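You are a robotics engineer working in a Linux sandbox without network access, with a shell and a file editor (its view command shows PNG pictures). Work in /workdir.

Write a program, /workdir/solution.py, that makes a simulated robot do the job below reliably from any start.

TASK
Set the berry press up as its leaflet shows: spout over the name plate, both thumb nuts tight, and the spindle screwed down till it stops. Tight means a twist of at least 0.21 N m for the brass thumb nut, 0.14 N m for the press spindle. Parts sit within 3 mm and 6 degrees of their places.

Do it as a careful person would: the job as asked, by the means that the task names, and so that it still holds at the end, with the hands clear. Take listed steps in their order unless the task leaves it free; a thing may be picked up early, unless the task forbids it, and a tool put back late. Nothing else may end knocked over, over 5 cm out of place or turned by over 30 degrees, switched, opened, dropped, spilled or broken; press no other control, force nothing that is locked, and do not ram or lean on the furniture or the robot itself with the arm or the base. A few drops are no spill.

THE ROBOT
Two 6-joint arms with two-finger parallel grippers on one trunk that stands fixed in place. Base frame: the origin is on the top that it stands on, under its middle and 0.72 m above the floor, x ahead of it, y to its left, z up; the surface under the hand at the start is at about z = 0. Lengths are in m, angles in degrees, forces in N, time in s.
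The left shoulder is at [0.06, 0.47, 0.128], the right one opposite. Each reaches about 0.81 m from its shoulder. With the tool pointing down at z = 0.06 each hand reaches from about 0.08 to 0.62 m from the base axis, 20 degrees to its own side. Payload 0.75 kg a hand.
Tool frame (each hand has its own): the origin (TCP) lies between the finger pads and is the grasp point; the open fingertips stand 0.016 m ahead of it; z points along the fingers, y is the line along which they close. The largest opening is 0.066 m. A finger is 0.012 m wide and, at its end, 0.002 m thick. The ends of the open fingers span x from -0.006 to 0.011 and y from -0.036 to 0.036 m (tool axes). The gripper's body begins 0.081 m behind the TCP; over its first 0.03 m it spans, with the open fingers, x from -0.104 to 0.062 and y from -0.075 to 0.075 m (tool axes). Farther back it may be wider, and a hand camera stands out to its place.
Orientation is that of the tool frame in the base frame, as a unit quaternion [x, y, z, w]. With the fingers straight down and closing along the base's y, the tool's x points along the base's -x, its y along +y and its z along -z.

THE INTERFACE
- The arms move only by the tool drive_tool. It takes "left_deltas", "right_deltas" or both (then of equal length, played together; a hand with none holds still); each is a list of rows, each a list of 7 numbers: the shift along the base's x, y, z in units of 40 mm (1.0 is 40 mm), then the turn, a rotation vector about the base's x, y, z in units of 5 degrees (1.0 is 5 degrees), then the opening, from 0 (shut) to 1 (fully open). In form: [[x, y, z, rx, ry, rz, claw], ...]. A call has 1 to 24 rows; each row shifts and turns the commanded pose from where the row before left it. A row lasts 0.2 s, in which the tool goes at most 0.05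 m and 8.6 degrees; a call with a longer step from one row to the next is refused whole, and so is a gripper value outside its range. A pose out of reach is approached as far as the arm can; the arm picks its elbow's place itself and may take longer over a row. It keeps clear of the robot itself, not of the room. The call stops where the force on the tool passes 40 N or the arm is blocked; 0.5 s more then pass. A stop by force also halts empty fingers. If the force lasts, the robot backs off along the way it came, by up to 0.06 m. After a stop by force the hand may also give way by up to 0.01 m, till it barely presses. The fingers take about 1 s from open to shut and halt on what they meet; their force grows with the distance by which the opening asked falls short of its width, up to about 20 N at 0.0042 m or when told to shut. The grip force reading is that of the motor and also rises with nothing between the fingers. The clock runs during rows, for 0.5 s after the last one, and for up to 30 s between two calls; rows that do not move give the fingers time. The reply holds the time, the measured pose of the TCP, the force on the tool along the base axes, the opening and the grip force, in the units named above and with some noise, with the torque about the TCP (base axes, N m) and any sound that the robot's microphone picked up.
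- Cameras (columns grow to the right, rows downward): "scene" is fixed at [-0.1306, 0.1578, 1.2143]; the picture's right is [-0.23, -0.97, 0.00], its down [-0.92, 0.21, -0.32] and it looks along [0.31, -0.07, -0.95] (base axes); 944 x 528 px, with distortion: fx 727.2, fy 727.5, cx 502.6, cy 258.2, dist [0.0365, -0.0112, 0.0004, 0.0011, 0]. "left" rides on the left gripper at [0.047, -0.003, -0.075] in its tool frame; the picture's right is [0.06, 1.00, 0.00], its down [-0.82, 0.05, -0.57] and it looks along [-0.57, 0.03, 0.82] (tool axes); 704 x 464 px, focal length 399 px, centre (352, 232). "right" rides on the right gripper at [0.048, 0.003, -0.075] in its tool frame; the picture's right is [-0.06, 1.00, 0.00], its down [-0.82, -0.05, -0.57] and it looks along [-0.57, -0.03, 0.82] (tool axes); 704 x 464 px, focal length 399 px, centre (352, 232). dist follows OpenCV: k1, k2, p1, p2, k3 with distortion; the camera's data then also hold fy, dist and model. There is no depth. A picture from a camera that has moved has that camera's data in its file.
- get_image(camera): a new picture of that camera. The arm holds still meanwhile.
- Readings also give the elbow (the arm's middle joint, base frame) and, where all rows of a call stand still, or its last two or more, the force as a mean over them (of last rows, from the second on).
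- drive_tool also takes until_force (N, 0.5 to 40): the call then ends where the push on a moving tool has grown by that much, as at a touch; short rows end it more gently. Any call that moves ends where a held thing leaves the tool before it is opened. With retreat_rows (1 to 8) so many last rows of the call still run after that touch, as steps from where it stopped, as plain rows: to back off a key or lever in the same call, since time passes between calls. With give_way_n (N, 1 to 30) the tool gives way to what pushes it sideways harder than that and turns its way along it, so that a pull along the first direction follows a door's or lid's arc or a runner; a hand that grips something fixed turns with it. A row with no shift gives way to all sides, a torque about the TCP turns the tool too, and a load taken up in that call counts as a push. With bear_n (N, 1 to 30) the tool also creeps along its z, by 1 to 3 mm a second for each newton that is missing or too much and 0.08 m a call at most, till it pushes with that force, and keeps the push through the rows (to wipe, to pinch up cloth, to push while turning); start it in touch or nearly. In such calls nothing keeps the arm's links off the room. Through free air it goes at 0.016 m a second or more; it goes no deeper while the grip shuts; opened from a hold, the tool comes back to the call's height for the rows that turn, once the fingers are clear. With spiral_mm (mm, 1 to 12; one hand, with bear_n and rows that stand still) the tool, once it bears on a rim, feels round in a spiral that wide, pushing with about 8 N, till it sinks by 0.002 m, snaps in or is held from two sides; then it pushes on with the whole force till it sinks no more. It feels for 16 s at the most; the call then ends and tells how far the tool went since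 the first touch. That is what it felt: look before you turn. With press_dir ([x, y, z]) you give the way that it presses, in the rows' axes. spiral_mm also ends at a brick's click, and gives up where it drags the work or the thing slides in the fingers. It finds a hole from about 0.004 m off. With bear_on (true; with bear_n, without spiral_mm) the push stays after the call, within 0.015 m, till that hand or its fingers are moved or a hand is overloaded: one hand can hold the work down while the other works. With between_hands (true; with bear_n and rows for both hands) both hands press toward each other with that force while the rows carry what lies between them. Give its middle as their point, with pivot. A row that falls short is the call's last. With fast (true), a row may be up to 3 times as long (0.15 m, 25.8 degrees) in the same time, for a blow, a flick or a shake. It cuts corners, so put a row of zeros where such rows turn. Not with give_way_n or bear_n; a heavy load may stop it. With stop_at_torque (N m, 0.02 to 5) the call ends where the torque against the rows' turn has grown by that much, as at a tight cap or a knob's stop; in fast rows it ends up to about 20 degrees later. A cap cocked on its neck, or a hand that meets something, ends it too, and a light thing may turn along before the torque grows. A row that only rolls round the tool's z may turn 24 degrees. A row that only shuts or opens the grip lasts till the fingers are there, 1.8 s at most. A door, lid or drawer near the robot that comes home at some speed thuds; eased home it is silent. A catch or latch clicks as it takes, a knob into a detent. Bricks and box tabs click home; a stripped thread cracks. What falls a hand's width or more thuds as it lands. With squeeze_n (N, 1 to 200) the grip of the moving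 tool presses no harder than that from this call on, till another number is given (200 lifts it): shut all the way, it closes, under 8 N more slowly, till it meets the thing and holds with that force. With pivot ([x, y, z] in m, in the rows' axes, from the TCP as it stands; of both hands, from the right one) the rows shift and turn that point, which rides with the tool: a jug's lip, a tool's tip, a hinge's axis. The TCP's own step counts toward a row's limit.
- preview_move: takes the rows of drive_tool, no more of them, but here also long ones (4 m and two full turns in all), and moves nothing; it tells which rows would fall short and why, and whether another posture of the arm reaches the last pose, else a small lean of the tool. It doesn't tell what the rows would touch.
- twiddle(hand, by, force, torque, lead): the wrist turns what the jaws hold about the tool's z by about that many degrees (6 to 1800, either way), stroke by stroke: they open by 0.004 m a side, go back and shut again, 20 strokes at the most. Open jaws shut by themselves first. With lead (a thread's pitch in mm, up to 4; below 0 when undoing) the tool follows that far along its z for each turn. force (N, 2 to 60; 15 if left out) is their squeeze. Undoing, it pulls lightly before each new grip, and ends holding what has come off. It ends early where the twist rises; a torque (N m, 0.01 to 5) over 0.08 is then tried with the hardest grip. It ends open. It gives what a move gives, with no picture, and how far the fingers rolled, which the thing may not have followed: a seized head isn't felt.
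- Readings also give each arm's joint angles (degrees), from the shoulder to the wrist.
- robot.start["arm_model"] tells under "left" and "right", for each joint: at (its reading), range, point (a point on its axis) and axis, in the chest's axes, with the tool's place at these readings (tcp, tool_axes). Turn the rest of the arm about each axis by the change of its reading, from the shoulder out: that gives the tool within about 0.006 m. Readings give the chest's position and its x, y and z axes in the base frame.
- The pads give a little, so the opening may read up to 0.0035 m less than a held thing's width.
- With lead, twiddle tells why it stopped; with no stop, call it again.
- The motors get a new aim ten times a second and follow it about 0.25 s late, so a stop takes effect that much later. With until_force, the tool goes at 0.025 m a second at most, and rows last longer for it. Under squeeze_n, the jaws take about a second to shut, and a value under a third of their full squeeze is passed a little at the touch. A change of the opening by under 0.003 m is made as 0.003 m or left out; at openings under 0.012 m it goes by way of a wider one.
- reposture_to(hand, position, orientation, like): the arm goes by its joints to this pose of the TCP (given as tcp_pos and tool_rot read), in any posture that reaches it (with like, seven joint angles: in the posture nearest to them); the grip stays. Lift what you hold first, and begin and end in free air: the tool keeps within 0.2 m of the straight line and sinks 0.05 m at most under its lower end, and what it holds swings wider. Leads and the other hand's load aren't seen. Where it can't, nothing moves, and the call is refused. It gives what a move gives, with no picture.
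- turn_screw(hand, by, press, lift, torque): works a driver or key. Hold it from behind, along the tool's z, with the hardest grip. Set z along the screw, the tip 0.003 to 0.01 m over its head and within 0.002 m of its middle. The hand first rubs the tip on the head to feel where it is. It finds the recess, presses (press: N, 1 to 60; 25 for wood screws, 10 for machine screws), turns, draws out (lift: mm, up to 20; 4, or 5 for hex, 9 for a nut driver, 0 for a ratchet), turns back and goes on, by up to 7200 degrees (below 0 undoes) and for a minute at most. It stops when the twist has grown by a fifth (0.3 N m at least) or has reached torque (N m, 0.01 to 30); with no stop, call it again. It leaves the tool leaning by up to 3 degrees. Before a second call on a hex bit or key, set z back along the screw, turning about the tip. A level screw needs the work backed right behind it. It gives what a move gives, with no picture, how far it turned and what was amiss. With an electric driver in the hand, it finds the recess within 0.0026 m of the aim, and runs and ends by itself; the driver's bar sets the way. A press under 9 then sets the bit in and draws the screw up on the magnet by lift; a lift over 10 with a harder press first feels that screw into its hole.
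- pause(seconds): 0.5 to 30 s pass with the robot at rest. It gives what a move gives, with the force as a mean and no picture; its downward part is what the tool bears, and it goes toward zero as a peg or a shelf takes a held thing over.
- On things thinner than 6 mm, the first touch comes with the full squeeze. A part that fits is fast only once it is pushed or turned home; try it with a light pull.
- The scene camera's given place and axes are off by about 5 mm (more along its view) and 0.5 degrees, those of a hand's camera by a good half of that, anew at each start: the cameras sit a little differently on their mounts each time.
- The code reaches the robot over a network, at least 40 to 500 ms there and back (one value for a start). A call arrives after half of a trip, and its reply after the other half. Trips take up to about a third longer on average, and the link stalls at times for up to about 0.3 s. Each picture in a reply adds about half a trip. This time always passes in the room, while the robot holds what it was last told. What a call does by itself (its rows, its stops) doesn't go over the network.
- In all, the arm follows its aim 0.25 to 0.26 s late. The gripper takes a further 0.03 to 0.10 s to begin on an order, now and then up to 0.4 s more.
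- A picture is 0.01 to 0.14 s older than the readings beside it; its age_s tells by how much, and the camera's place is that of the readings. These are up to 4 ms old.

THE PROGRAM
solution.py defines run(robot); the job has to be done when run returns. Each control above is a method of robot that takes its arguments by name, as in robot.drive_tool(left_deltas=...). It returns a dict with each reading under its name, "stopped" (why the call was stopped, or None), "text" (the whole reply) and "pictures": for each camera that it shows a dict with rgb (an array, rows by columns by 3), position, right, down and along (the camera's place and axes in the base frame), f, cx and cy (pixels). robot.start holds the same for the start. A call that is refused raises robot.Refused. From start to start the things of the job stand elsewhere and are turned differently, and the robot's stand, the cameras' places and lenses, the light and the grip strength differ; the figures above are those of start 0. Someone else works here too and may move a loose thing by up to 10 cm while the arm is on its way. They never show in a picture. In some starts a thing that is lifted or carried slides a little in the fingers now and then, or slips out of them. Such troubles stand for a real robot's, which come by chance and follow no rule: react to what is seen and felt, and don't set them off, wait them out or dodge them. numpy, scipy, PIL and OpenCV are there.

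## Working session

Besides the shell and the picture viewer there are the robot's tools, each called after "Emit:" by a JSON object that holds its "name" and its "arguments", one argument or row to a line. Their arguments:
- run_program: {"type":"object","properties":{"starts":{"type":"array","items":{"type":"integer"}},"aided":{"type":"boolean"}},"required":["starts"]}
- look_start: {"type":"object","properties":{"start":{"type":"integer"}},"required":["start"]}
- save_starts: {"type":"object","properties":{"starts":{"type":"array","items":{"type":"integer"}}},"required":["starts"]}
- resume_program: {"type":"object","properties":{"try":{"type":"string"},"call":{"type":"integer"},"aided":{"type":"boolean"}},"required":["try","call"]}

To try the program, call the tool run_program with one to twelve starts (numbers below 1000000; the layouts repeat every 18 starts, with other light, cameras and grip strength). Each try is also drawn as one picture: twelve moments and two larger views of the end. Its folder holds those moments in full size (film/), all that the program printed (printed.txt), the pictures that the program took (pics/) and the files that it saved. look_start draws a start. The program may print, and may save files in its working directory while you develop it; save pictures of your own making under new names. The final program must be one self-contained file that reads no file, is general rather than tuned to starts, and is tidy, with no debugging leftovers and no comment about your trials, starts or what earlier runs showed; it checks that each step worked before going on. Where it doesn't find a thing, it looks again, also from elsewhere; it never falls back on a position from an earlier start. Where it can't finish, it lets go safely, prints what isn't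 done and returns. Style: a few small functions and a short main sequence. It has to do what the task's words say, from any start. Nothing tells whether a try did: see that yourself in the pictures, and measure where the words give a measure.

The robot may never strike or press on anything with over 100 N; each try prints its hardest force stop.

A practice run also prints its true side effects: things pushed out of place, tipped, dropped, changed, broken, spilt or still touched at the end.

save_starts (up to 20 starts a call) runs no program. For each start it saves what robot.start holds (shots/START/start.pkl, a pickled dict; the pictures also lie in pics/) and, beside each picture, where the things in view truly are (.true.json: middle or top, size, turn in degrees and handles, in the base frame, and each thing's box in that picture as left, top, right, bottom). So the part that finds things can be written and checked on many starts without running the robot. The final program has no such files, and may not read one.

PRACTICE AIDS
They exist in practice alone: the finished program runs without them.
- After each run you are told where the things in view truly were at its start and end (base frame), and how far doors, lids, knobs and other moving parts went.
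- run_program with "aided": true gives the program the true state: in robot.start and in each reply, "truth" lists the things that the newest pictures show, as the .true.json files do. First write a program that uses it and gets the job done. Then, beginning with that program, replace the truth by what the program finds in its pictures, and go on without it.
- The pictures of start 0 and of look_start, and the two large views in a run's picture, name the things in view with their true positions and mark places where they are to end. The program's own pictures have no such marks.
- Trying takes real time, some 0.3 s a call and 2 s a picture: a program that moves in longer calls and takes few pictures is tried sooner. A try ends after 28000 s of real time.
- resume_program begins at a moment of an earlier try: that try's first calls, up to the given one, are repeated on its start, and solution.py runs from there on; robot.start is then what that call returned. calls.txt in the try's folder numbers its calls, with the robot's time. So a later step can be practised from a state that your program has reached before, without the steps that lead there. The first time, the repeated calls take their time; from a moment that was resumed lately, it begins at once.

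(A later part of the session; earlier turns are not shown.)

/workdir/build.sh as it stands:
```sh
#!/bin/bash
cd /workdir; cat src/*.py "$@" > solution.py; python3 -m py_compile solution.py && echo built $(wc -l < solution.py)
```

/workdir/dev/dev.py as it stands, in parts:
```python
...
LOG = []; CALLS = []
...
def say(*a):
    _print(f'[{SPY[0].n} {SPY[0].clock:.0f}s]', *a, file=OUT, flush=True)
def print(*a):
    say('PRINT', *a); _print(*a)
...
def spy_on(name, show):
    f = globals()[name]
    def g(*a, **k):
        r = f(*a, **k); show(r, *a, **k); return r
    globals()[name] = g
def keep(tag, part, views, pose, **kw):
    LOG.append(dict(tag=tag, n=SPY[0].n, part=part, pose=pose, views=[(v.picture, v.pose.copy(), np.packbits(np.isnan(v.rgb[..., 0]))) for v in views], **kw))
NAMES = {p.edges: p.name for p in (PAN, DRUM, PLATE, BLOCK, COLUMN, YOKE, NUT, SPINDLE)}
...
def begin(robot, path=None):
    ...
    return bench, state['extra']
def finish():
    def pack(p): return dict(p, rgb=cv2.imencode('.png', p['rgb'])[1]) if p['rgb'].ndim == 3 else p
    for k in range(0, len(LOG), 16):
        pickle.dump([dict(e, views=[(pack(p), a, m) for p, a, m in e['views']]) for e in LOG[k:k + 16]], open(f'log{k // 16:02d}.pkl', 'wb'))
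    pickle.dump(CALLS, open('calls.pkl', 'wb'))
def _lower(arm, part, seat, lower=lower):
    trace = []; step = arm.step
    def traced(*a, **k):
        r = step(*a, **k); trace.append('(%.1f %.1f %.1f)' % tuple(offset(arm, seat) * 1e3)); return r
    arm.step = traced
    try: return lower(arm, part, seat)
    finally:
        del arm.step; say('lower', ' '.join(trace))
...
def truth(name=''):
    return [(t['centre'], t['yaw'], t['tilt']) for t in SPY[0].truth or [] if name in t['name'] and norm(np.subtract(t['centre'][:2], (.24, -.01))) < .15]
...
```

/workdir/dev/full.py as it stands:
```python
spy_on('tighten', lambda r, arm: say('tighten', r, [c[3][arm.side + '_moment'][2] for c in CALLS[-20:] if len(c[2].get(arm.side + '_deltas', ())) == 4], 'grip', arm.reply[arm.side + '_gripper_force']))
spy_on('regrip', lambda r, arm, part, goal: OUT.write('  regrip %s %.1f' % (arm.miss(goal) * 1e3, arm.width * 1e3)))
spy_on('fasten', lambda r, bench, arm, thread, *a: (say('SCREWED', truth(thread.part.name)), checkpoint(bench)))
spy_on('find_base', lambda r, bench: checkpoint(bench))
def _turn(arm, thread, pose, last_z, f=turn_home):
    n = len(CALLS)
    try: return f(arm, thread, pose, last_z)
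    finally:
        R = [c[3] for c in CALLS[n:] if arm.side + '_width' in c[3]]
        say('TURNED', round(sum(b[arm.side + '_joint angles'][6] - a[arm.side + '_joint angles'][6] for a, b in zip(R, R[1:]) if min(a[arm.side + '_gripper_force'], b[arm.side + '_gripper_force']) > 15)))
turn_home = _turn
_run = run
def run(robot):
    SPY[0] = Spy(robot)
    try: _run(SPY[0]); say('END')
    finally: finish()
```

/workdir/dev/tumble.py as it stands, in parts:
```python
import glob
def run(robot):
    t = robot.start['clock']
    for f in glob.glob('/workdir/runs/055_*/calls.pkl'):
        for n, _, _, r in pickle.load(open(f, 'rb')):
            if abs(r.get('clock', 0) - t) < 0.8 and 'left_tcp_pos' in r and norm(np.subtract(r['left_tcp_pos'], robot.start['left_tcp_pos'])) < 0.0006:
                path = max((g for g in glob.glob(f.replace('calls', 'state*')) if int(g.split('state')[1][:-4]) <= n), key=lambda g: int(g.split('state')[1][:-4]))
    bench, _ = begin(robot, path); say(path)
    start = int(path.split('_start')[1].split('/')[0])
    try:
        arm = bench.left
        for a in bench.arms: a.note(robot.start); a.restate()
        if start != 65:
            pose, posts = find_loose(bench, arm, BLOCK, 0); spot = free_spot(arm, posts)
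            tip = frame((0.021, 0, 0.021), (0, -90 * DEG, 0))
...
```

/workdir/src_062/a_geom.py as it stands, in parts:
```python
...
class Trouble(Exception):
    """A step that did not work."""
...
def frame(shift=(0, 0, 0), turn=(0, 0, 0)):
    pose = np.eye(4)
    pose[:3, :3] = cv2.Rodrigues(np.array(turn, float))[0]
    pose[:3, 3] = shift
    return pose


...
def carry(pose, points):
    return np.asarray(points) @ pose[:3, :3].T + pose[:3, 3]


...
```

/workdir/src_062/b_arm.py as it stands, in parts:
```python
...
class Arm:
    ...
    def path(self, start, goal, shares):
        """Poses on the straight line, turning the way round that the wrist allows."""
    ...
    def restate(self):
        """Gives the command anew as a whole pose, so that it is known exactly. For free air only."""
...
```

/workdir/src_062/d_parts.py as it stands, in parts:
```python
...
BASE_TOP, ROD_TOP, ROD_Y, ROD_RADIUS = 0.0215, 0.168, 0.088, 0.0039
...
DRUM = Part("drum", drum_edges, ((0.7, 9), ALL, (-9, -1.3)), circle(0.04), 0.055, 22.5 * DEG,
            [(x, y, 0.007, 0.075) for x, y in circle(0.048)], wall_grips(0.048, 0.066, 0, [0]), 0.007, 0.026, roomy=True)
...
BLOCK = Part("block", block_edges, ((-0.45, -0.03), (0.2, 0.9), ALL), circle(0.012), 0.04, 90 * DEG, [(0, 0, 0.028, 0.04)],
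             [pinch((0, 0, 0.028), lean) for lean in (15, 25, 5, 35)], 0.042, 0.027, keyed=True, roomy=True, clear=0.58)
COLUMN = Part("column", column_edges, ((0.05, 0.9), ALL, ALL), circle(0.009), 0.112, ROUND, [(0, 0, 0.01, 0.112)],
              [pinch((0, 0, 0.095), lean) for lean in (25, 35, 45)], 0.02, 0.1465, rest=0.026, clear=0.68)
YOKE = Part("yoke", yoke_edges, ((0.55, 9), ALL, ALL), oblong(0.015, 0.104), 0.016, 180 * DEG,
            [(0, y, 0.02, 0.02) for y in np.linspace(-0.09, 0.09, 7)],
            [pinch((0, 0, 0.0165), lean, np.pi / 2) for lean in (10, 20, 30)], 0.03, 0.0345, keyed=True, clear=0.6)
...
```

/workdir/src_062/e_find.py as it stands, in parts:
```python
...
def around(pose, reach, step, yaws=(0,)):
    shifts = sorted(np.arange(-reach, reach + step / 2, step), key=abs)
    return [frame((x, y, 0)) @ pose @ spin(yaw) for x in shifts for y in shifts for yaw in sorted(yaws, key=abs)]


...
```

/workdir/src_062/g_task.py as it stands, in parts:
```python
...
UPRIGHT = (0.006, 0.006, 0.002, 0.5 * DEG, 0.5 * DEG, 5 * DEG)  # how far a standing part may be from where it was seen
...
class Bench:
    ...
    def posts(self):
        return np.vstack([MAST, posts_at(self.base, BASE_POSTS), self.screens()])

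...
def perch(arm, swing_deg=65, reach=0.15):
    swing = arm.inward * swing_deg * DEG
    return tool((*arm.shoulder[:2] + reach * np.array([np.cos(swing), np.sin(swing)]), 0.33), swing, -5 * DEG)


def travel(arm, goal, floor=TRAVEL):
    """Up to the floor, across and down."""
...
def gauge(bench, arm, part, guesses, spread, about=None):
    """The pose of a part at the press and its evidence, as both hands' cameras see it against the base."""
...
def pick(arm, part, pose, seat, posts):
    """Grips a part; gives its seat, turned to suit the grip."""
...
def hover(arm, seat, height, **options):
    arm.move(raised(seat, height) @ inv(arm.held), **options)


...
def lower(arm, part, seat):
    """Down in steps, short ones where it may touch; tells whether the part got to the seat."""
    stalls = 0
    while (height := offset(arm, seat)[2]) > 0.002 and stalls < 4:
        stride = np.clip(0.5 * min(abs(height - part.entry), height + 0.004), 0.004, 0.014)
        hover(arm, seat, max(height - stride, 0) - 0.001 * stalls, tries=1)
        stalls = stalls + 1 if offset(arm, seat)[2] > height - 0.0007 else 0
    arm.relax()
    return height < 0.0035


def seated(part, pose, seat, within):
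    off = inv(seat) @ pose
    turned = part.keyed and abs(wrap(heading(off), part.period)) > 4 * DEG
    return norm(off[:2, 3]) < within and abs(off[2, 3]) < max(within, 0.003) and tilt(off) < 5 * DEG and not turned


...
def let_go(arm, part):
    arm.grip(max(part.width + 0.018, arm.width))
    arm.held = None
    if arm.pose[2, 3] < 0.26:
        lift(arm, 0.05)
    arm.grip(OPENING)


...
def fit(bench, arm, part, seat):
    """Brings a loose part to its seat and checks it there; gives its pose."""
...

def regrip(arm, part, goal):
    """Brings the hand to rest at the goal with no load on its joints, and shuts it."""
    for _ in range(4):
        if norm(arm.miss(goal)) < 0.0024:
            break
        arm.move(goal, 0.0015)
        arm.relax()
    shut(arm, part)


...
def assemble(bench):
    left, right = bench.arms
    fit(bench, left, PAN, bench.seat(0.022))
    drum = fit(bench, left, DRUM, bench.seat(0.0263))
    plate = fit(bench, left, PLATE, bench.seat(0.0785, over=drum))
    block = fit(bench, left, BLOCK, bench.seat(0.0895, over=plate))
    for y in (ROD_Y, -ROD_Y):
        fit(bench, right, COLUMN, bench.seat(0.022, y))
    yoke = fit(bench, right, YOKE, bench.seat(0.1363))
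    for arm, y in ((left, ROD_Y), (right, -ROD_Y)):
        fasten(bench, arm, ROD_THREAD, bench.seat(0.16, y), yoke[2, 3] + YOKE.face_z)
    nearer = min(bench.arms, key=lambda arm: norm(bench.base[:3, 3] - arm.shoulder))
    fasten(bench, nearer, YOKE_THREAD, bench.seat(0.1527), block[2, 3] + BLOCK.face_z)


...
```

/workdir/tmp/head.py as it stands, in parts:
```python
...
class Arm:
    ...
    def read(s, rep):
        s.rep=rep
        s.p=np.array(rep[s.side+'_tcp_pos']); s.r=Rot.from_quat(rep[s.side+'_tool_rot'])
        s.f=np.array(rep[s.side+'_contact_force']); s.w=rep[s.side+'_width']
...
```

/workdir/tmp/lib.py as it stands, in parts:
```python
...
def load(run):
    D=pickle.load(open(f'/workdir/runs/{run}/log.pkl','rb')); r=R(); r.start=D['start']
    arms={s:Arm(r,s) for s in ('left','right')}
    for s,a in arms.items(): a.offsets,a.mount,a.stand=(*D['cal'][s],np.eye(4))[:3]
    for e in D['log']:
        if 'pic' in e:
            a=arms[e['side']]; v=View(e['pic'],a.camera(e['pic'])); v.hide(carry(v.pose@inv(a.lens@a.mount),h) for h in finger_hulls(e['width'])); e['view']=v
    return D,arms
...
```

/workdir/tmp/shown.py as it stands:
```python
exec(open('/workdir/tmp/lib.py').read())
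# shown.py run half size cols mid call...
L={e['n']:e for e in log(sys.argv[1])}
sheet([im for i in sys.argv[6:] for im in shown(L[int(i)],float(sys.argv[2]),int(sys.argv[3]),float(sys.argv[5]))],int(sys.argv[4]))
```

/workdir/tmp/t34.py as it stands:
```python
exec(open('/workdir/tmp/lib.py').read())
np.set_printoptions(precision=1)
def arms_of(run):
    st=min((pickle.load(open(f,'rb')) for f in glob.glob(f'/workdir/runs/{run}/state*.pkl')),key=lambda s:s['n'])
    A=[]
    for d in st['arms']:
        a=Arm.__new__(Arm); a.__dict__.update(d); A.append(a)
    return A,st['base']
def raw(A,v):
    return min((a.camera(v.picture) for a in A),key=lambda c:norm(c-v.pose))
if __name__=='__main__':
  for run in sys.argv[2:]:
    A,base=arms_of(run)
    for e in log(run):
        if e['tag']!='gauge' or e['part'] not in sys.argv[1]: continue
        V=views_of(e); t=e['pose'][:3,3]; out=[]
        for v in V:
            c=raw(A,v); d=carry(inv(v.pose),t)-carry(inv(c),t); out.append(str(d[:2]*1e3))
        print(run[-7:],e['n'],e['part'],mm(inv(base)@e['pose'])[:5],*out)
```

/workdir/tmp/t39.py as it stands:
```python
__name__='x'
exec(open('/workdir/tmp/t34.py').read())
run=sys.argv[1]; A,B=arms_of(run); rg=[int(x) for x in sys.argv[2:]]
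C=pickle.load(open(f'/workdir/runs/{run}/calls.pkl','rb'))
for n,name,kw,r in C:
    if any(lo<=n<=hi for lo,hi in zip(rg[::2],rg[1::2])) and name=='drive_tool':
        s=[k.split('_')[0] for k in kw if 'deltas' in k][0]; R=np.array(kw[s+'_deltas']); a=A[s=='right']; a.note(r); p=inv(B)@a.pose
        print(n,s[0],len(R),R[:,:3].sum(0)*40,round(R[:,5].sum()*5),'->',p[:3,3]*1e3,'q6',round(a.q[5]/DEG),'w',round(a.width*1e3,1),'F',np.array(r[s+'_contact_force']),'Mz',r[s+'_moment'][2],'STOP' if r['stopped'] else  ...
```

```bash
cd /workdir && sed -E 's/  regrip \[[^]]*\] [0-9.]+//g; s/ +/ /g' runs/062_start82/dev.txt | grep -v "torque grew" | grep -v -E "survey|pre-grasp|close|gripped" | cut -c1-230
```

```text
[39 69s] calib [254.9 12.5 0. 0. 0. -10. ] [array([ 1.7, -0. , -0. , -1.7, 1.8, 1.2]), array([-0.8, -0.4, -0.6, 3.8, -1.4, -1.1])]
[51 102s] plan pan 1.41 tilt 19 yaws -104 -89
[70 130s] gauge pan moved [ 2.7 0.2 -3. 1.6 -3.9 0.4] at [ 2.3 4.6 190.3 2.1 -3.6 0.6] 0.9
[79 143s] gauge pan moved [-0.6 0.4 -1.6 -0.3 -0.2 -0.2] at [-0.1 1.3 46.8 -0.1 -0.4 0.4] 0.95
[84 149s] lower (0.4 -1.1 17.3) (-0.3 -0.7 12.6) (-0.1 -0.0 10.6) (-0.5 3.0 1.9)
[89 154s] gauge pan moved [-0.1 -0.3 1.7 0.3 0.1 -0.1] at [-1.5 2.8 25.9 0.5 0.4 0.2] 0.96
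[100 169s] gauge pan moved [-0.3 0.9 0.6 0.4 -0.5 -0.3] at [-0.3 0.9 22.6 0.4 -0.5 -0.3] 0.96
[103 178s] PLACED pan [-0.3 0.9 22.6 0.4 -0.5 -0.3] []
[115 198s] PRINT Trying again: the drum is no longer where it was seen.
[132 219s] PRINT Trying again: the drum was not found.
[149 247s] plan drum 0.12 tilt 15 yaws 0 -77
[167 275s] gauge drum moved [ 0.2 6.5 3.3 0.7 0.9 -6.2] at [ -0.6 -7.6 188.7 0.5 -0.4 -163.1] 0.8
[176 288s] gauge drum moved [ 0.5 -0.6 -1.7 0.2 -0.2 -0.3] at [ -0.3 0.7 67.7 -0.3 -0.1 -163.4] 0.77
[185 300s] lower (0.4 -0.2 34.3) (0.5 -0.2 27.9) (0.3 0.0 26.0) (-1.5 -0.2 21.6) (0.9 -0.1 17.5) (-1.6 0.4 13.2) (0.7 -0.5 6.2) (0.5 0.0 1.4)
[190 305s] gauge drum moved [-0.9 -0.4 0.6 0.1 -0. -0.3] at [ 1.7 1.6 28.1 0.5 0.2 -163.5] 0.76
[195 312s] lower 
[200 317s] gauge drum moved [ 0.2 0.6 -0.1 0.5 0.1 -0.3] at [ -0.7 1.9 26.6 0.2 -0.2 -163.4] 0.76
[205 324s] lower (0.2 -0.2 1.0)
[210 330s] gauge drum moved [-0.1 0.2 -0.5 0.1 -0.3 -0.4] at [ 0.9 -0.1 26.9 -0. 0. -163.6] 0.76
[221 345s] gauge drum moved [-0.3 0.7 0.5 0.3 0.1 -6.1] at [ 0.5 -0.5 26.8 0.2 -0.4 -163.6] 0.81
[224 354s] PLACED drum [ 0.5 -0.5 26.8 0.2 -0.4 -163.6] []
[236 374s] plan plate 0.45 tilt 15 yaws -15 -55
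[254 401s] gauge plate moved [ 1.3 -0.3 1.7 -0.3 0.4 -0. ] at [ 0. -2.8 188.4 -0.1 0.6 -45.1] 0.81
[262 411s] gauge plate moved [-0.1 -0.2 -0.5 0.3 -0.1 -0. ] at [ 0.3 0.8 125.3 0.3 -0.3 -45.4] 0.85
[271 422s] lower (0.8 -0.6 38.6) (0.8 -0.5 32.6) (-0.2 -0.5 28.9) (-0.4 -0.0 25.1) (-0.6 0.4 18.5) (-0.3 0.2 14.3) (0.6 1.2 7.2) (-0.0 0.7 1.2)
[276 427s] gauge plate moved [ 0.4 0.6 2.1 -1.8 -2.9 -0.1] at [ 1. 0.4 81.4 -2.4 -2.1 -44.9] 0.58
[287 441s] gauge plate moved [-0.4 0.2 1.3 0.3 -0.7 0. ] at [ 0.1 0.2 79.8 0. -0.8 -45. ] 0.62
[290 450s] PLACED plate [ 0.1 0.2 79.8 0. -0.8 -45. ] []
[302 470s] plan block 0.92 tilt 15 yaws -59 -10
[322 498s] gauge block moved [-0.7 -0.8 1.1 0.2 0. -0.2] at [ 1.2 -0.6 192.3 -0.1 -0.1 -0.1] 0.84
[329 507s] gauge block moved [ 0.2 0. -1.6 -0.4 0.1 -0.2] at [ -0.6 0.4 135.8 -0.3 0. -0. ] 0.89
[338 518s] lower (1.0 -0.4 37.4) (0.6 0.4 31.1) (0.2 0.8 26.5) (1.4 -0.2 22.6) (-1.4 -0.6 18.3) (0.5 -0.4 15.6) (2.0 0.2 7.8) (-0.3 1.1 0.5)
[343 524s] gauge block moved [-0.1 0.5 1.3 -0.3 -0.1 -0. ] at [-1.3 1.6 90.6 -0. -0.1 0. ] 0.91
[349 531s] lower (-0.1 0.1 0.3)
[354 536s] gauge block moved [ 0.2 -0.2 0.2 0.1 0. 0.4] at [-0.2 1.2 89.8 0.5 -0.2 0.2] 0.85
[365 550s] gauge block moved [-0.2 0. 0. -0.5 -0.4 -0.3] at [-0.2 0.1 89.5 -0.5 -0.4 -0.3] 0.85
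[368 560s] PLACED block [-0.2 0.1 89.5 -0.5 -0.4 -0.3] []
[379 579s] plan column 2.17 tilt 45 yaws 60 35
[399 610s] gauge column moved [ 2.5 1. 1.9 -0.6 -0.6 0. ] at [ -0.2 91.2 192.8 -0.1 -0.6 45.4] 0.93
[406 618s] gauge column moved [ 0.6 -0.6 -1. -0. 0. -0.1] at [ 1. 85.5 181.7 -0.8 0.6 44.7] 0.93
[426 641s] lower (1.3 1.5 147.9) (0.1 -0.2 144.8) (0.5 0.2 140.9) (-1.2 -1.2 137.8) (-0.6 -1.0 129.0) (0.2 -0.5 129.4) (1.1 2.5 122.8) (0.2 1.2 108.9) (-0.1 0.3 98.1) (0.1 0.9 88.8) (1.1 1.5 77.9) (0.5 0.7 62.3) (1.0 1.4 50.1) (0.
[431 647s] gauge column moved [-1. -1.3 0.2 0.1 0.5 -0.1] at [-0.5 86.7 21.9 0. 0.6 45.5] 0.92
[442 661s] gauge column moved [-0.6 0.1 1.2 0.3 0.3 -0. ] at [-0.5 87.6 23.2 0.1 0.4 45. ] 0.84
[445 670s] PLACED column [-0.5 87.6 23.2 0.1 0.4 45. ] []
[457 691s] plan column 1.9 tilt 45 yaws 75 95
[477 720s] gauge column moved [ 2.4 -1.4 0.7 -0.7 -0.7 -0. ] at [ 1.7 -87.8 192.6 -0.1 -1. 105. ] 0.93
[484 729s] gauge column moved [-0.2 -0.7 -0. 0.3 0.4 0. ] at [ -0.3 -86.8 191.9 0.1 0.5 105.1] 0.93
[504 751s] lower (0.4 -0.6 155.8) (0.8 0.5 153.8) (-0.1 -0.4 148.0) (-1.0 0.3 145.3) (-0.7 0.3 140.5) (-0.9 0.1 136.9) (0.1 -0.6 132.8) (0.8 -0.1 125.3) (0.1 0.4 114.3) (-0.1 0.3 101.0) (-0.1 -0.2 87.3) (-0.4 0.7 74.5) (-0.2 0.6 6
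[509 757s] gauge column moved [-2.1 0.9 -0.3 0. 0.7 0. ] at [ 0.1 -89.3 23.1 -0.8 0.1 105.1] 0.87
[520 771s] gauge column moved [-1.2 -0.2 0.6 -0.4 0.2 0. ] at [ 0.5 -89.1 22.6 -0.5 -0.2 105. ] 0.89
[523 780s] PLACED column [ 0.5 -89.1 22.6 -0.5 -0.2 105. ] []
[535 803s] plan yoke 0.38 tilt 10 yaws 104 80
[553 829s] gauge yoke moved [0. 0.4 0.8 0. 0.1 0.2] at [ -0.1 -0.2 197.9 -0.1 -0.1 0.7] 0.96
[560 838s] gauge yoke moved [ 0.1 0.1 -0.6 0.1 0.2 -0. ] at [ 1. -0. 187.5 -0.3 0.4 -0.2] 0.96
[571 850s] lower (0.8 -0.2 39.0) (-1.0 0.4 36.3) (-0.5 0.6 31.1) (-0.2 0.0 29.3) (-0.4 0.3 25.3) (-0.6 0.4 24.4) (0.5 1.1 21.4) (0.2 0.4 12.3) (-0.7 0.7 2.8) (-0.7 0.7 1.8)
[576 856s] gauge yoke moved [-0.7 -0.3 0.4 -0.3 0.4 0. ] at [ -1.5 0.3 138.4 -0.1 0.5 -0.1] 0.88
[587 870s] gauge yoke moved [-1. 0.3 0.4 -0.3 0.1 0. ] at [ -1. 0.3 136.7 -0.3 0.1 0. ] 0.91
[589 877s] PLACED yoke [ -1. 0.3 136.7 -0.3 0.1 0. ] []
[602 898s] plan nut 1.12 tilt 30 yaws 167 50
[621 931s] gauge nut moved [ 2.1 -0.1 0.9 -0.5 -2.8 -1. ] at [ 2.1 86.7 195.7 1.1 -2.2 59. ] 0.91
[628 940s] gauge nut moved [-0.7 -0.5 -1.1 0. 0. 0.4] at [ 1.2 88.4 185.4 -0.6 0.2 59.4] 0.92
[633 947s] lower (0.4 -0.1 9.2) (-0.3 0.2 7.0) (0.1 -0.1 6.7) (0.7 0.2 1.7)
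[638 952s] gauge nut moved [ 0.3 0.3 1.3 -0.4 -1.4 -0.1] at [ 0.3 88.9 164. 1. -1.3 58. ] 0.91
[649 966s] gauge nut moved [ 0.2 0.6 0.2 -0.2 0.1 -2.6] at [ -0.4 88.5 160.2 -0.2 -0. 57.4] 0.89
[651 974s] PLACED nut [ -0.4 88.5 160.2 -0.2 -0. 57.4] []
[717 1119s] tighten 0.33 [0.13, 0.1, 0.16, 0.18, 0.19, 0.24, 0.29, 0.33] grip 29.7
[738 1150s] tighten 0.35 [0.22, 0.23, 0.29, 0.23, 0.23, 0.21, 0.18, 0.19, 0.14, 0.14, 0.15, 0.13, 0.19, 0.25, 0.23, 0.29, 0.25, 0.35] grip 30.5
[738 1150s] TURNED -2175
[749 1165s] gauge nut moved [-0.7 0.8 -0.4 0.2 2.8 -1.2] at [ -0.8 88.7 152.3 -0. 2.8 8.8] 0.88
[752 1177s] SCREWED []
[765 1196s] plan nut 0.67 tilt 0 yaws -9 80
[785 1229s] gauge nut moved [-1.1 -0.6 2.7 -0.3 1.4 0.4] at [ 1.1 -89.5 199.5 -1.4 0.5 89.7] 0.93
[792 1238s] gauge nut moved [ 0. 0.2 -0.3 0.4 -0.3 0.1] at [ 0.5 -88.2 188.4 0.3 0.2 89.9] 0.93
[800 1248s] lower (-0.0 -1.5 19.0) (-1.0 0.3 17.1) (-0.3 1.1 12.1) (-0.4 0.1 8.0) (-0.1 0.3 4.0) (0.3 -0.1 2.6) (-0.4 0.1 0.6)
[805 1253s] gauge nut moved [-0.4 0.1 -0.1 0. 1.6 0.6] at [ -0.4 -88.3 160.5 -1.2 0.9 90.4] 0.93
[816 1267s] gauge nut moved [-0. 0.4 0.1 0.7 0.7 0.4] at [ -0.4 -88. 160.1 0. 1.1 90.4] 0.89
[818 1275s] PLACED nut [ -0.4 -88. 160.1 0. 1.1 90.4] []
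[874 1405s] tighten 0.33 [0.14, 0.2, 0.22, 0.26, 0.31, 0.33] grip 29.7
[909 1456s] tighten 0.32 [0.13, 0.04, 0.08, 0.1, 0.1, 0.17, 0.17, 0.18, 0.2, 0.29, 0.28, 0.32, 0.23, 0.21, 0.24, 0.24, 0.2, 0.21, 0.19, 0.24] grip 30.5
[909 1456s] TURNED 2196
[920 1471s] gauge nut moved [ 0.2 0.3 -0. 1.4 -1.7 -1.8] at [ 0.2 -87.6 152.7 1.6 -1.5 8.2] 0.86
[922 1482s] SCREWED []
[934 1499s] plan spindle 0.36 tilt 16 yaws 26 58
[953 1526s] gauge spindle moved [ 1.2 0.3 0.6 0.2 -1.1 -0. ] at [ -0.6 1.2 192.2 0.5 -0.9 45.3] 0.92
[960 1535s] gauge spindle moved [ 0.1 -0.6 0.7 -0.2 -0.2 -0.4] at [ -0.7 -0.5 178. -0.7 0.2 45. ] 0.92
[967 1544s] lower (1.3 0.9 15.1) (-0.2 -0.9 12.0) (-0.6 -1.3 7.1) (1.1 -1.5 5.7) (-0.2 1.2 2.3) (-0.4 0.6 1.6)
[972 1549s] gauge spindle moved [-0.5 0.4 -0.7 0.3 -0.1 0.5] at [ -1. 0.6 153.7 0.7 -0.2 46.1] 0.94
[983 1562s] gauge spindle moved [-1.2 0.3 0.6 0.4 -0. 0.7] at [ -1. -0.6 153.3 0.4 0.2 45.7] 0.93
[985 1570s] PLACED spindle [ -1. -0.6 153.3 0.4 0.2 45.7] []
[1066 1718s] tighten 0.46 [0.19, 0.19, 0.21, 0.26, 0.26, 0.27, 0.26, 0.21, 0.26, 0.31, 0.31, 0.3, 0.29, 0.46] grip 30.0
[1074 1728s] tighten 0.51 [0.21, 0.26, 0.26, 0.27, 0.26, 0.21, 0.26, 0.31, 0.31, 0.3, 0.29, 0.46, 0.22, 0.51] grip 30.3
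[1074 1728s] TURNED -1438
[1085 1742s] gauge spindle moved [ 1.3 1.8 0.4 1.6 -1.3 -11.8] at [ 1. 2. 129.9 1.7 -1.1 -1.8] 0.86
[1088 1754s] SCREWED []
[1090 1756s] END
```

```bash
cd /workdir; python3 tmp/t39.py 062_start82 420 442 | cut -c1-150; python3 tmp/shown.py 062_start82 .15 520 3 .09 431 442 && echo ok
```

```text
420 r 2 [ -0.6  -1.  -13.9] 0 -> [ -1.3  86.5 159.8] q6 61 w 18.7 F [ 4.5 10.5  5.6] Mz -0.07 
421 r 2 [ -0.6  -1.4 -13.8] 0 -> [ -1.2  86.1 148.2] q6 64 w 18.7 F [ 5.8 12.9  6.5] Mz -0.07 
422 r 2 [ -0.6  -1.1 -13.8] 0 -> [ -1.8  85.6 135.5] q6 65 w 18.7 F [ 6.5 15.6  7. ] Mz -0.04 
423 r 2 [ 0.  -0.7 -8.5] 0 -> [ -2.1  85.5 129.3] q6 66 w 18.7 F [ 5.  15.7  6.8] Mz -0.05 
424 r 2 [ 2.7 -1.5 -5.5] 0 -> [ -2.3  85.1 124.8] q6 67 w 18.7 F [ 6.  17.5  7.2] Mz -0.08 
425 r 2 [1.  1.5 1.5] -1 -> [ -2.1  85.2 122.3] q6 67 w 18.7 F [ 4.7 11.6  5.7] Mz 0.12 
426 r 1 [-1.9  0.   8.4] 1 -> [ -2.1  85.2 122. ] q6 67 w 18.7 F [ 5.1 16.5 10.1] Mz -0.09 
427 l 5 [ -1.9   2.7 -75. ] 0 -> [-143.8  164.6  215.2] q6 -51 w 65.9 F [ 0.2 -0.3  2.2] Mz 0.02 
429 l 17 [170.9  61.7  -1.8] -63 -> [  7.3 249.5 213.4] q6 81 w 65.9 F [-3.3  1.4 -1.2] Mz 0.06 
432 r 3 [0. 0. 0.] 0 -> [ -2.9  80.5 116.7] q6 67 w 37.4 F [0.4 1.2 3.1] Mz 0.04 
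433 r 2 [-1.1 -3.8 16.4] -1 -> [ -3.8  74.9 114.5] q6 65 w 37.4 F [1.5 3.4 1.2] Mz 0.16 
434 r 2 [ 1.5  3.9 19.1] 0 -> [ -3.1  78.3 124.3] q6 65 w 37.4 F [ 0.1 -0.1 -2.5] Mz 0.09 
435 r 2 [-0.2  1.3 16.1] 1 -> [ -4.4  78.9 141.3] q6 62 w 37.4 F [-0.3  0.  -1.8] Mz 0.11 
436 r 2 [ 1.7 -0.3 25.4] 0 -> [ -2.7  79.2 166.2] q6 60 w 37.4 F [ 0.5 -0.2 -2.4] Mz 0.04 
437 r 3 [0. 0. 0.] 0 -> [ -2.7  78.9 167.4] q6 60 w 65.5 F [ 1.2  3.4 -0.7] Mz -0.02 
438 l 2 [0.9 0.2 1.6] 0 -> [  8.1 249.3 215. ] q6 81 w 65.9 F [-3.   1.9 -0.7] Mz 0.04 
440 l 17 [-170.4  -62.5    5.2] 64 -> [-144.3  163.8  215.5] q6 -52 w 65.9 F [ 1.2  2.1 -1.8] Mz -0.02 
ok
```

View /workdir/tmp/m.png

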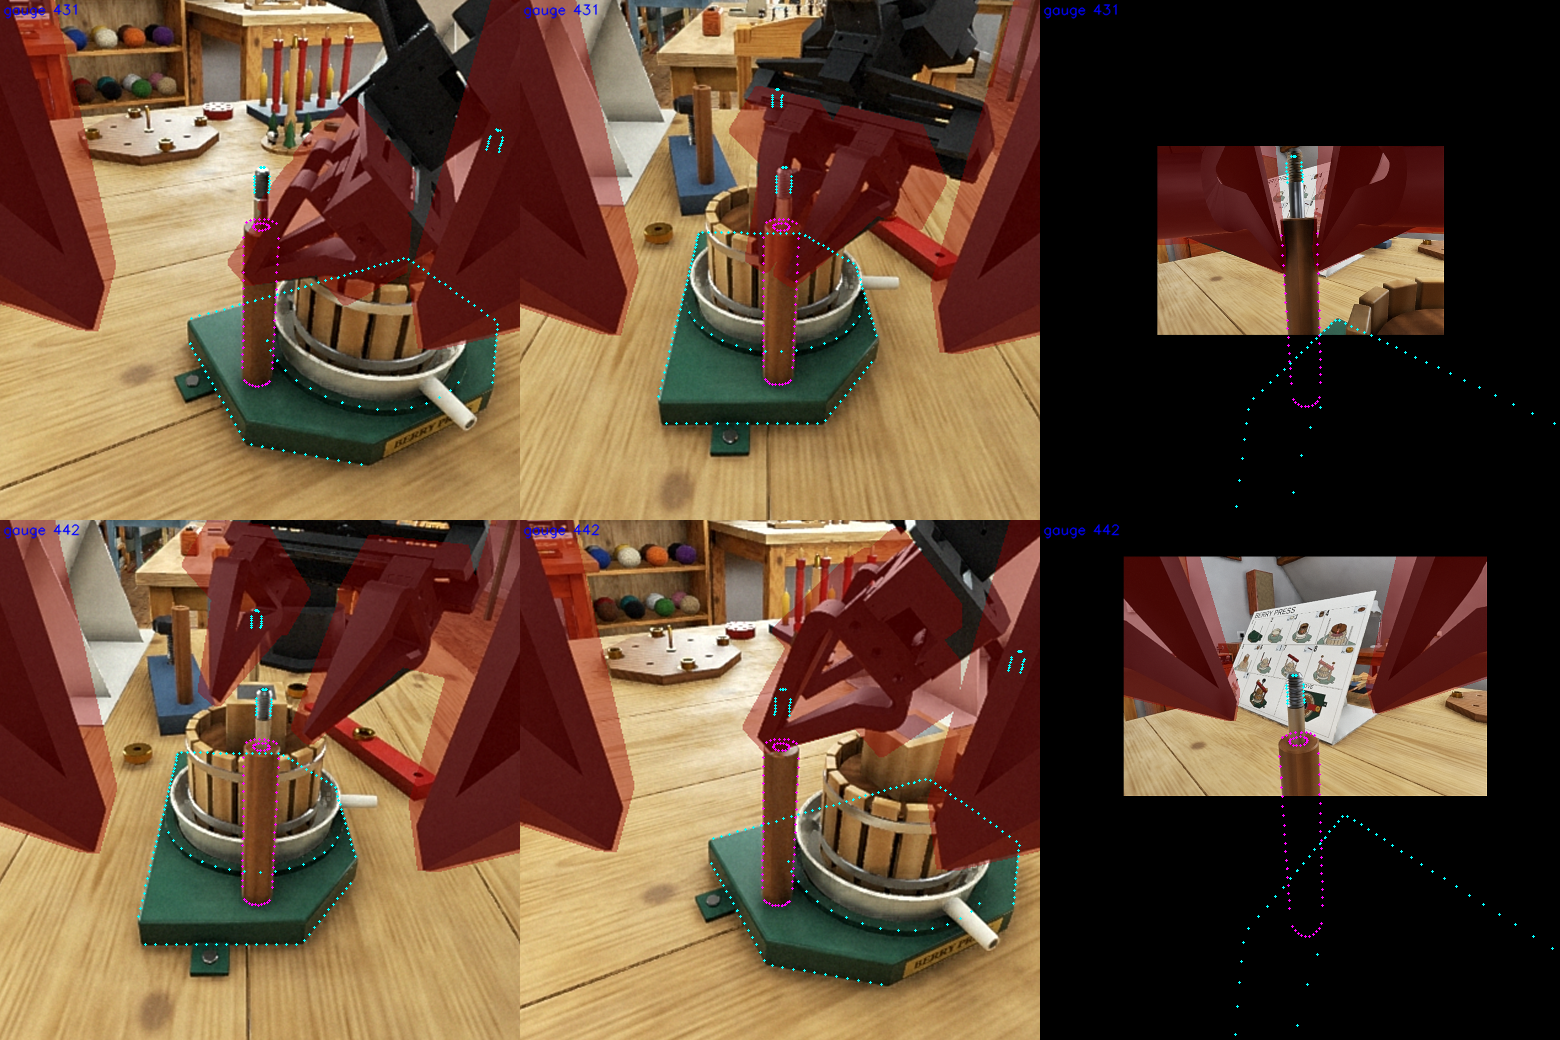

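```bash
cd /workdir && cat tmp/t34.py; cat > tmp/t64.py <<'E'
__name__='x'
exec(open('/workdir/tmp/t34.py').read())
import re,os
np.set_printoptions(precision=0)
for d in sorted(g for a in sys.argv[1:] for g in glob.glob(f'/workdir/runs/{a}_*')):
    if not os.path.exists(d+'/calls.pkl') or not glob.glob(d+'/state*'): continue
    run=os.path.basename(d); A,B=arms_of(run); C=pickle.load(open(d+'/calls.pkl','rb'))
    ends=[(int(n),p) for n,p in re.findall(r'\[(\d+) \d+s\] PLACED (\w+)',open(d+'/dev.txt').read())]
    out=[]
    for n1,p in ends:
        s='left' if p in('pan','drum','plate','block') else 'right'; a=A[s=='right']
        D=[(n,kw[s+'_deltas'],r) for n,name,kw,r in C if n<=n1 and s+'_deltas' in kw]
        i=max(k for k in range(len(D)-1) if D[k][1][-1][6]==0 and D[k+1][1][-1][6]>0)
        F=np.array(D[i][2][s+'_contact_force']); P=[np.array(D[k][2][s+'_tcp_pos']) for k in range(i,i+4)]
        out.append('%s %2.0f/%2.0f:%2.0f/%2.0f'%(p[:2],norm(F[:2]),F[2],max(norm((q-P[0])[:2]) for q in P)*1e3,-min((q-P[0])[2] for q in P)*1e3))
    print(run[4:],' | '.join(out))
E
python3 tmp/t64.py 055 062
```

```text
exec(open('/workdir/tmp/lib.py').read())
np.set_printoptions(precision=1)
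def arms_of(run):
    st=min((pickle.load(open(f,'rb')) for f in glob.glob(f'/workdir/runs/{run}/state*.pkl')),key=lambda s:s['n'])
    A=[]
    for d in st['arms']:
        a=Arm.__new__(Arm); a.__dict__.update(d); A.append(a)
    return A,st['base']
def raw(A,v):
    return min((a.camera(v.picture) for a in A),key=lambda c:norm(c-v.pose))
if __name__=='__main__':
  for run in sys.argv[2:]:
    A,base=arms_of(run)
    for e in log(run):
        if e['tag']!='gauge' or e['part'] not in sys.argv[1]: continue
        V=views_of(e); t=e['pose'][:3,3]; out=[]
        for v in V:
            c=raw(A,v); d=carry(inv(v.pose),t)-carry(inv(c),t); out.append(str(d[:2]*1e3))
        print(run[-7:],e['n'],e['part'],mm(inv(base)@e['pose'])[:5],*out)
start64 pa  3/-1: 2/-0 | dr  1/-4: 2/-0 | pl  2/-1: 2/-0 | bl  1/ 1: 2/ 0 | co 10/ 4: 8/ 5 | co  7/ 8:10/ 4 | yo  7/ 3: 4/-0 | nu  6/-3: 2/ 1 | nu  2/-1: 1/-0 | sp  6/ 6: 3/ 0
start65 pa  4/-2: 2/-0 | dr  3/-1: 1/ 1 | pl  3/-2: 1/-0
start67 pa  2/-3: 3/-0 | dr  1/-5: 1/-0 | pl  2/-1: 1/ 0 | bl  1/ 0: 1/-0 | co  6/ 5: 3/-0 | co  1/ 0: 3/-0 | yo  3/-2: 1/ 1 | nu  6/ 4: 1/-0 | nu  7/-1: 3/ 0 | sp  1/-5: 3/ 0
start69 pa  2/ 6: 7/-0 | dr  2/-5: 2/-0 | pl  2/-0: 1/-0 | bl  1/-1: 1/-0 | co 17/ 4: 7/ 7 | co 12/-4: 5/ 0 | yo  7/ 1: 5/ 0 | nu  1/ 0: 1/-0 | nu  2/ 0: 3/ 0 | sp  1/-2: 1/-0
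start70 pa  4/ 4: 6/-0 | dr  3/-4: 1/-0 | pl  4/ 3: 1/-0 | bl  1/ 1: 2/ 0 | co  6/-1: 3/ 0 | co  1/ 6: 4/ 1 | yo  5/-4: 2/ 0 | nu  1/-3: 1/ 2 | nu  2/-3: 2/ 0 | sp  4/ 6: 1/-0
start71 pa  1/-2: 1/-0 | dr  1/-2: 2/-0 | pl  1/ 2: 1/-0 | bl  1/ 0: 1/-0 | co  3/-2: 2/-0 | co  1/-1: 1/-0 | yo  5/ 6: 4/ 0 | nu  1/-0: 1/-0 | nu  2/-0: 1/-0 | sp  6/ 4: 2/ 0
start72 pa  1/-2: 4/-0 | dr  0/-2: 2/ 0 | pl  0/-2: 1/ 0 | bl  2/-1: 2/-0 | co  1/ 2: 1/ 0 | co 12/-4: 6/ 2 | yo  2/-2: 1/-0 | nu  3/-6: 2/-0 | nu  2/ 1: 1/-0 | sp  0/-3: 2/ 0
start73 pa  5/-3: 8/-0 | dr  2/-4: 1/-0 | pl  2/ 5: 2/-0 | bl  0/-0: 2/-0 | co  3/ 0: 1/-0 | co  1/ 3: 1/-0 | yo  1/-2: 1/-0 | nu  3/-2: 1/ 0 | nu  6/ 1: 2/ 0 | sp  0/-5: 0/-0
start74 pa  2/-2: 5/-0 | dr  3/-4: 3/ 0 | pl  1/-1: 1/-0 | bl  1/ 2: 1/-0 | co  3/-3: 3/-0 | co  6/ 1: 2/-0 | yo  3/-5: 2/-0 | nu  1/ 3: 2/-0 | nu  2/ 1: 0/-0 | sp  3/ 1: 1/ 1
start75 pa  2/-1: 6/-0 | dr  0/-4: 2/-0 | pl  2/-0: 1/ 2 | bl  3/ 0: 2/ 1 | co  1/ 1: 2/-0 | co 14/ 7: 5/-0 | yo  1/ 2: 1/ 1 | nu  1/-6: 2/-0 | nu  4/-2: 2/ 0 | sp  5/ 2: 1/ 0
start77 pa  2/-1: 2/ 0 | dr  2/-4: 2/-0 | pl  1/-1: 1/-0 | bl  3/ 4: 4/-0 | co  3/-2: 2/-0 | co 10/-3: 5/ 0 | yo  2/-1: 1/-0 | nu  4/-0: 1/-0 | nu  2/-2: 1/-0 | sp  1/-2: 2/-0
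start76 pa  3/ 0: 1/-0 | dr  1/-5: 2/-0 | pl  1/ 1: 0/-0 | bl  3/-2: 1/-0 | co  2/ 5: 2/-0 | co  1/-1: 1/-0 | yo  3/-2: 1/-0 | nu  3/ 0: 1/-0 | nu  2/-4: 1/-0 | sp  3/-3: 2/-0
start78 pa  3/-3: 5/-0 | dr  1/-5: 1/-0 | pl  1/-1: 1/-0 | bl  3/ 3: 2/ 2 | co  1/ 4: 2/ 1 | co  5/ 1: 1/-0 | yo  2/-3: 1/-0 | nu  4/ 6: 2/-0 | nu  2/ 2: 0/-0 | sp  2/-5: 1/ 0
start79 pa  1/-1: 6/-0 | dr  1/ 1: 1/-0 | pl  1/-0: 1/-0 | bl  2/ 0: 1/-0 | co  5/ 2: 2/-0 | co  5/ 2: 2/-0 | yo  1/-1: 0/-0 | nu  1/-2: 0/-0 | nu  2/-2: 0/-0 | sp  1/-1: 2/-0
start80 pa  4/ 0: 1/-0 | dr  0/-4: 1/-0 | pl  2/-2: 1/ 0 | bl  1/ 3: 2/-0 | co  5/ 6: 1/-0 | co  1/-0: 1/-0 | yo  2/-2: 1/-0 | nu  2/-4: 1/ 0 | nu  1/ 7: 2/ 0 | sp  5/-0: 2/-0
start81 pa  4/-2: 5/-0 | dr  2/-2: 2/-0 | pl  2/ 4: 1/ 0 | bl  1/ 1: 2/ 0 | co  7/-0: 4/-0 | co  3/ 3: 4/ 1 | yo  5/ 2: 5/-0 | nu  5/ 2: 1/-0 | nu  1/ 0: 1/-0 | sp  2/ 1: 1/-0
start82 pa  2/-4: 2/-0 | dr  1/-4: 1/-0 | pl  0/-1: 2/-0 | bl  2/-1: 1/-0 | co 17/10:11/ 7 | co  3/ 3: 5/ 0 | yo  1/-7: 2/-0 | nu  5/-4: 2/-0 | nu  1/ 2: 1/-0 | sp  1/ 4: 2/ 1
start83 pa  1/-1: 2/-0 | dr  0/-3: 2/ 0 | pl  3/ 1: 1/-0 | bl  0/ 1: 2/-0 | co 19/ 1: 9/ 2 | co  2/ 0: 1/-0 | yo 10/ 1: 3/-0 | nu  2/ 1: 2/ 0 | nu  3/-0: 2/-0 | sp  2/-3: 1/-0
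start84 pa  2/-2: 6/-0 | dr  1/-3: 1/ 0 | pl  4/ 0: 1/ 0 | bl  5/ 6: 1/ 0 | co 10/ 5: 4/-0 | co  8/ 1: 3/-0 | yo  5/-3: 2/ 0 | nu  4/ 2: 2/-0 | nu  2/-0: 1/ 0 | sp  3/-1: 2/-0
start86 pa  1/-1: 3/-0 | dr  1/-3: 1/-0 | pl  0/-1: 1/-0 | bl  1/-2: 0/-0 | co  1/-1: 1/ 0 | co  2/ 1: 1/-0 | yo  1/-5: 1/-0 | nu  5/ 1: 2/-0 | nu  0/-0: 0/-0 | sp  3/-11: 1/-0
start87 pa  4/ 4: 4/-0 | dr  3/-4: 1/-0 | pl  2/-2: 2/-0 | bl  3/-2: 1/ 0 | co  1/ 2: 1/ 0 | co 16/ 5: 8/ 1 | yo  3/ 2: 4/ 2 | nu  1/-3: 1/ 0 | nu  1/ 0: 1/-0 | sp  1/-2: 1/-0
start88 pa  1/ 1: 5/-0 | dr  4/-5: 3/-0 | pl  2/ 1: 1/-0 | bl  0/ 1: 1/-0 | co  1/ 2: 2/ 1 | co  3/-0: 3/ 1 | yo  8/-4: 4/ 1 | nu  4/-3: 0/-0 | nu  1/-0: 1/ 0 | sp  2/ 2: 1/-0
```

```bash
cd /workdir && python3 - <<'E'
p='src/g_task.py'; s=open(p).read()
s=s.replace("""        hover(arm, seat, max(height - stride, 0) - 0.001 * stalls, tries=1)
""","""        bias = arm.bias
        hover(arm, seat, max(height - stride, 0) - 0.001 * stalls, tries=1)
        if height < part.entry:
            arm.bias = bias  # from here on the arm is held off its aim by the guide, which it must not fight
""")
s=s.replace('''def regrip(arm, part, goal):''','''def centre_stack(bench, arm):
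    """Checks that drum and block still stand in the middle; if they were nudged, draws them back by the block."""
    stack = {part: pose for part, pose in bench.placed if part.roomy}
    for within in (0.0022, 0.0022, 0.0025, 0.0025, 0.003, 0.003):
        stack = {part: gauge(bench, arm.other, part, around(pose, 0.006, 0.003), UPRIGHT)[0] for part, pose in stack.items()}
        drum, block = (carry(inv(bench.base), stack[part][:3, 3]) for part in (DRUM, BLOCK))
        if norm(drum[:2]) < within and seated(BLOCK, stack[BLOCK], bench.seat(block[2]), within):
            return travel(arm, perch(arm))
        with contextlib.suppress(Trouble):
            seat = pick(arm, BLOCK, stack[BLOCK], bench.base @ frame((*-0.35 * drum[:2], block[2])), bench.posts())
            hover(arm, seat, 0.004, within=0.0008)
            lower(arm, BLOCK, seat)
        let_go(arm, BLOCK)
    raise Trouble("the drum and the block do not stay in the middle")


def regrip(arm, part, goal):''')
s=s.replace("""    yoke = fit(bench, right, YOKE""","""    centre_stack(bench, left)
    yoke = fit(bench, right, YOKE""")
open(p,'w').write(s)
p='dev/dev.py'; s=open(p).read()
s=s.replace("""def keep(tag, part, views, pose, **kw):
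""","""FILES = itertools.count()
def flush():
    def pack(p): return dict(p, rgb=cv2.imencode('.png', p['rgb'])[1]) if p['rgb'].ndim == 3 else p
    pickle.dump([dict(e, views=[(pack(p), a, m) for p, a, m in e['views']]) for e in LOG], open(f'log{next(FILES):03d}.pkl', 'wb')); LOG.clear()
def keep(tag, part, views, pose, **kw):
    if len(LOG) >= 4: flush()
""")
a=s.index("def finish():"); b=s.index("def _lower(")
s=s[:a]+"""def finish():
    import resource; say('MEM', resource.getrusage(0).ru_maxrss // 1024)
    flush(); pickle.dump(CALLS, open('calls.pkl', 'wb'))
"""+s[b:]
s+="spy_on('centre_stack', lambda r, *a: say('CENTRED', truth('drum'), truth('plate'), truth('block')))\n"
open(p,'w').write(s)
open('dev/stack.py','w').write('''import glob
def run(robot):
    t = robot.start['clock']
    for f in glob.glob('/workdir/runs/062_*/calls.pkl') + glob.glob('/workdir/runs/055_*/calls.pkl'):
        for n, _, _, r in pickle.load(open(f, 'rb')):
            if abs(r.get('clock', 0) - t) < 0.8 and glob.glob(f.replace('calls', f'state{n}')) and all(norm(np.subtract(r[k], robot.start[k])) < 0.001 for k in ('right_tcp_pos', 'left_tcp_pos')): path = f.replace('calls', f'state{n}')
    bench, _ = begin(robot, path); say(path)
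    try:
        for a in bench.arms: a.restate()
        for y in (ROD_Y, -ROD_Y)[len(bench.placed) - 4:]: fit(bench, bench.right, COLUMN, bench.seat(0.022, y))
        centre_stack(bench, bench.left)
    finally:
        finish()
''')
E
./build.sh dev/dev.py dev/stack.py
```

```text
built 1480
```

Emit:
{"name": "resume_program", "arguments": {
  "try": "062_start82",
  "call": 523,
  "aided": true
}}

```text
start 82: the program ran to its end; ended at 843 s after 46 calls; force stops 0; side effects: none; picture: runs/063_start82/film.png
truly, at the start (base frame, m): juice pan middle [0.177, 0.225, 0.013], turned -115.0 degrees; slatted press drum middle [0.231, 0.439, 0.038], turned -70.0 degrees; pressing plate middle [0.355, 0.37, 0.018], turned -96.0 degrees; pressure block middle [0.439, 0.102, 0.02], turned -60.0 degrees; red yoke middle [0.1, -0.119, 0.012], turned -76.0 degrees; oak column middle [0.287, -0.228, 0.082], turned -88.0 degrees; oak column middle [0.289, -0.288, 0.082], turned -88.0 degrees; press spindle middle [0.292, -0.373, 0.047], turned -88.0 degrees; brass thumb nut middle [0.346, -0.138, 0.008], turned -115.0 degrees; brass thumb nut middle [0.128, -0.282, 0.008], turned -88.0 degrees; spindle holder middle [0.29, -0.303, 0.023], turned -88.0 degrees
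truly, at the end (base frame, m): juice pan middle [0.236, 0.013, 0.037], turned -101.0 degrees; slatted press drum middle [0.252, 0.009, 0.066], turned -152.0 degrees; pressing plate middle [0.252, 0.011, 0.096], turned -135.0 degrees; pressure block middle [0.253, 0.01, 0.11], turned -10.0 degrees; red yoke middle [0.1, -0.119, 0.012], turned -76.0 degrees; oak column middle [0.236, -0.076, 0.08], turned -75.0 degrees; oak column middle [0.269, 0.097, 0.08], turned -108.0 degrees; press spindle middle [0.292, -0.373, 0.047], turned -88.0 degrees; brass thumb nut middle [0.346, -0.138, 0.008], turned -115.0 degrees; brass thumb nut middle [0.128, -0.282, 0.008], turned -88.0 degrees; spindle holder middle [0.29, -0.303, 0.023], turned -88.0 degrees; carousel leaflet middle [0.441, -0.452, 0.133], turned 79.0 degrees
```

```bash
cd /workdir && sed -E 's/ +/ /g' runs/063_start82/dev.txt | cut -c1-200
```

```text
[523 0s] /workdir/runs/062_start82/state523.pkl
[530 790s] pre-grasp [ 0.9 3.6 0.1 -0. 0.2 0.7] 0.87
[530 790s] gauge drum moved [ 1.6 3.7 -0.4 -0.2 -0.1 0.5] at [ 0.1 -4.4 26.4 0. -0.1 -163.1] 0.86
[535 796s] pre-grasp [ 2. -6.7 -0.5 0.3 0.2 0.8] 0.76
[535 796s] gauge block moved [ 1.2 -7.3 -0.3 0.6 0.3 0.6] at [ 1. -7.1 89.3 0.1 -0. 0.3] 0.77
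[535 796s] plan block 18.61 tilt 5 yaws -100 -100
[538 802s] pre-grasp [-1. 0.3 0.4 0. -0.2 0.4] 0.88
[546 812s] gripped 0.041
[551 817s] lower 
[563 832s] pre-grasp [-0.7 -2.9 0.4 0.1 0.3 -0.2] 0.86
[563 832s] gauge drum moved [-0.1 -2.6 -0.2 0. 0.1 -0.5] at [ -0.6 -2. 26.2 0.1 -0.2 -163.6] 0.86
[568 839s] pre-grasp [ 0.3 7.5 -0.1 0.1 -0.1 0.1] 0.75
[568 839s] gauge block moved [-0.7 6.7 0.3 0. -0.2 0.5] at [ 0.3 -0.5 89.7 0.2 -0.3 0.8] 0.74
[569 843s] CENTRED [([0.252, 0.009, 0.066], -152.0, 0)] [([0.252, 0.011, 0.096], -135.0, 0)] [([0.253, 0.01, 0.11], -10.0, 0)]
[569 843s] MEM 131
```

```bash
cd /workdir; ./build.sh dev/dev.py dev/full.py
```

```text
built 1483
```

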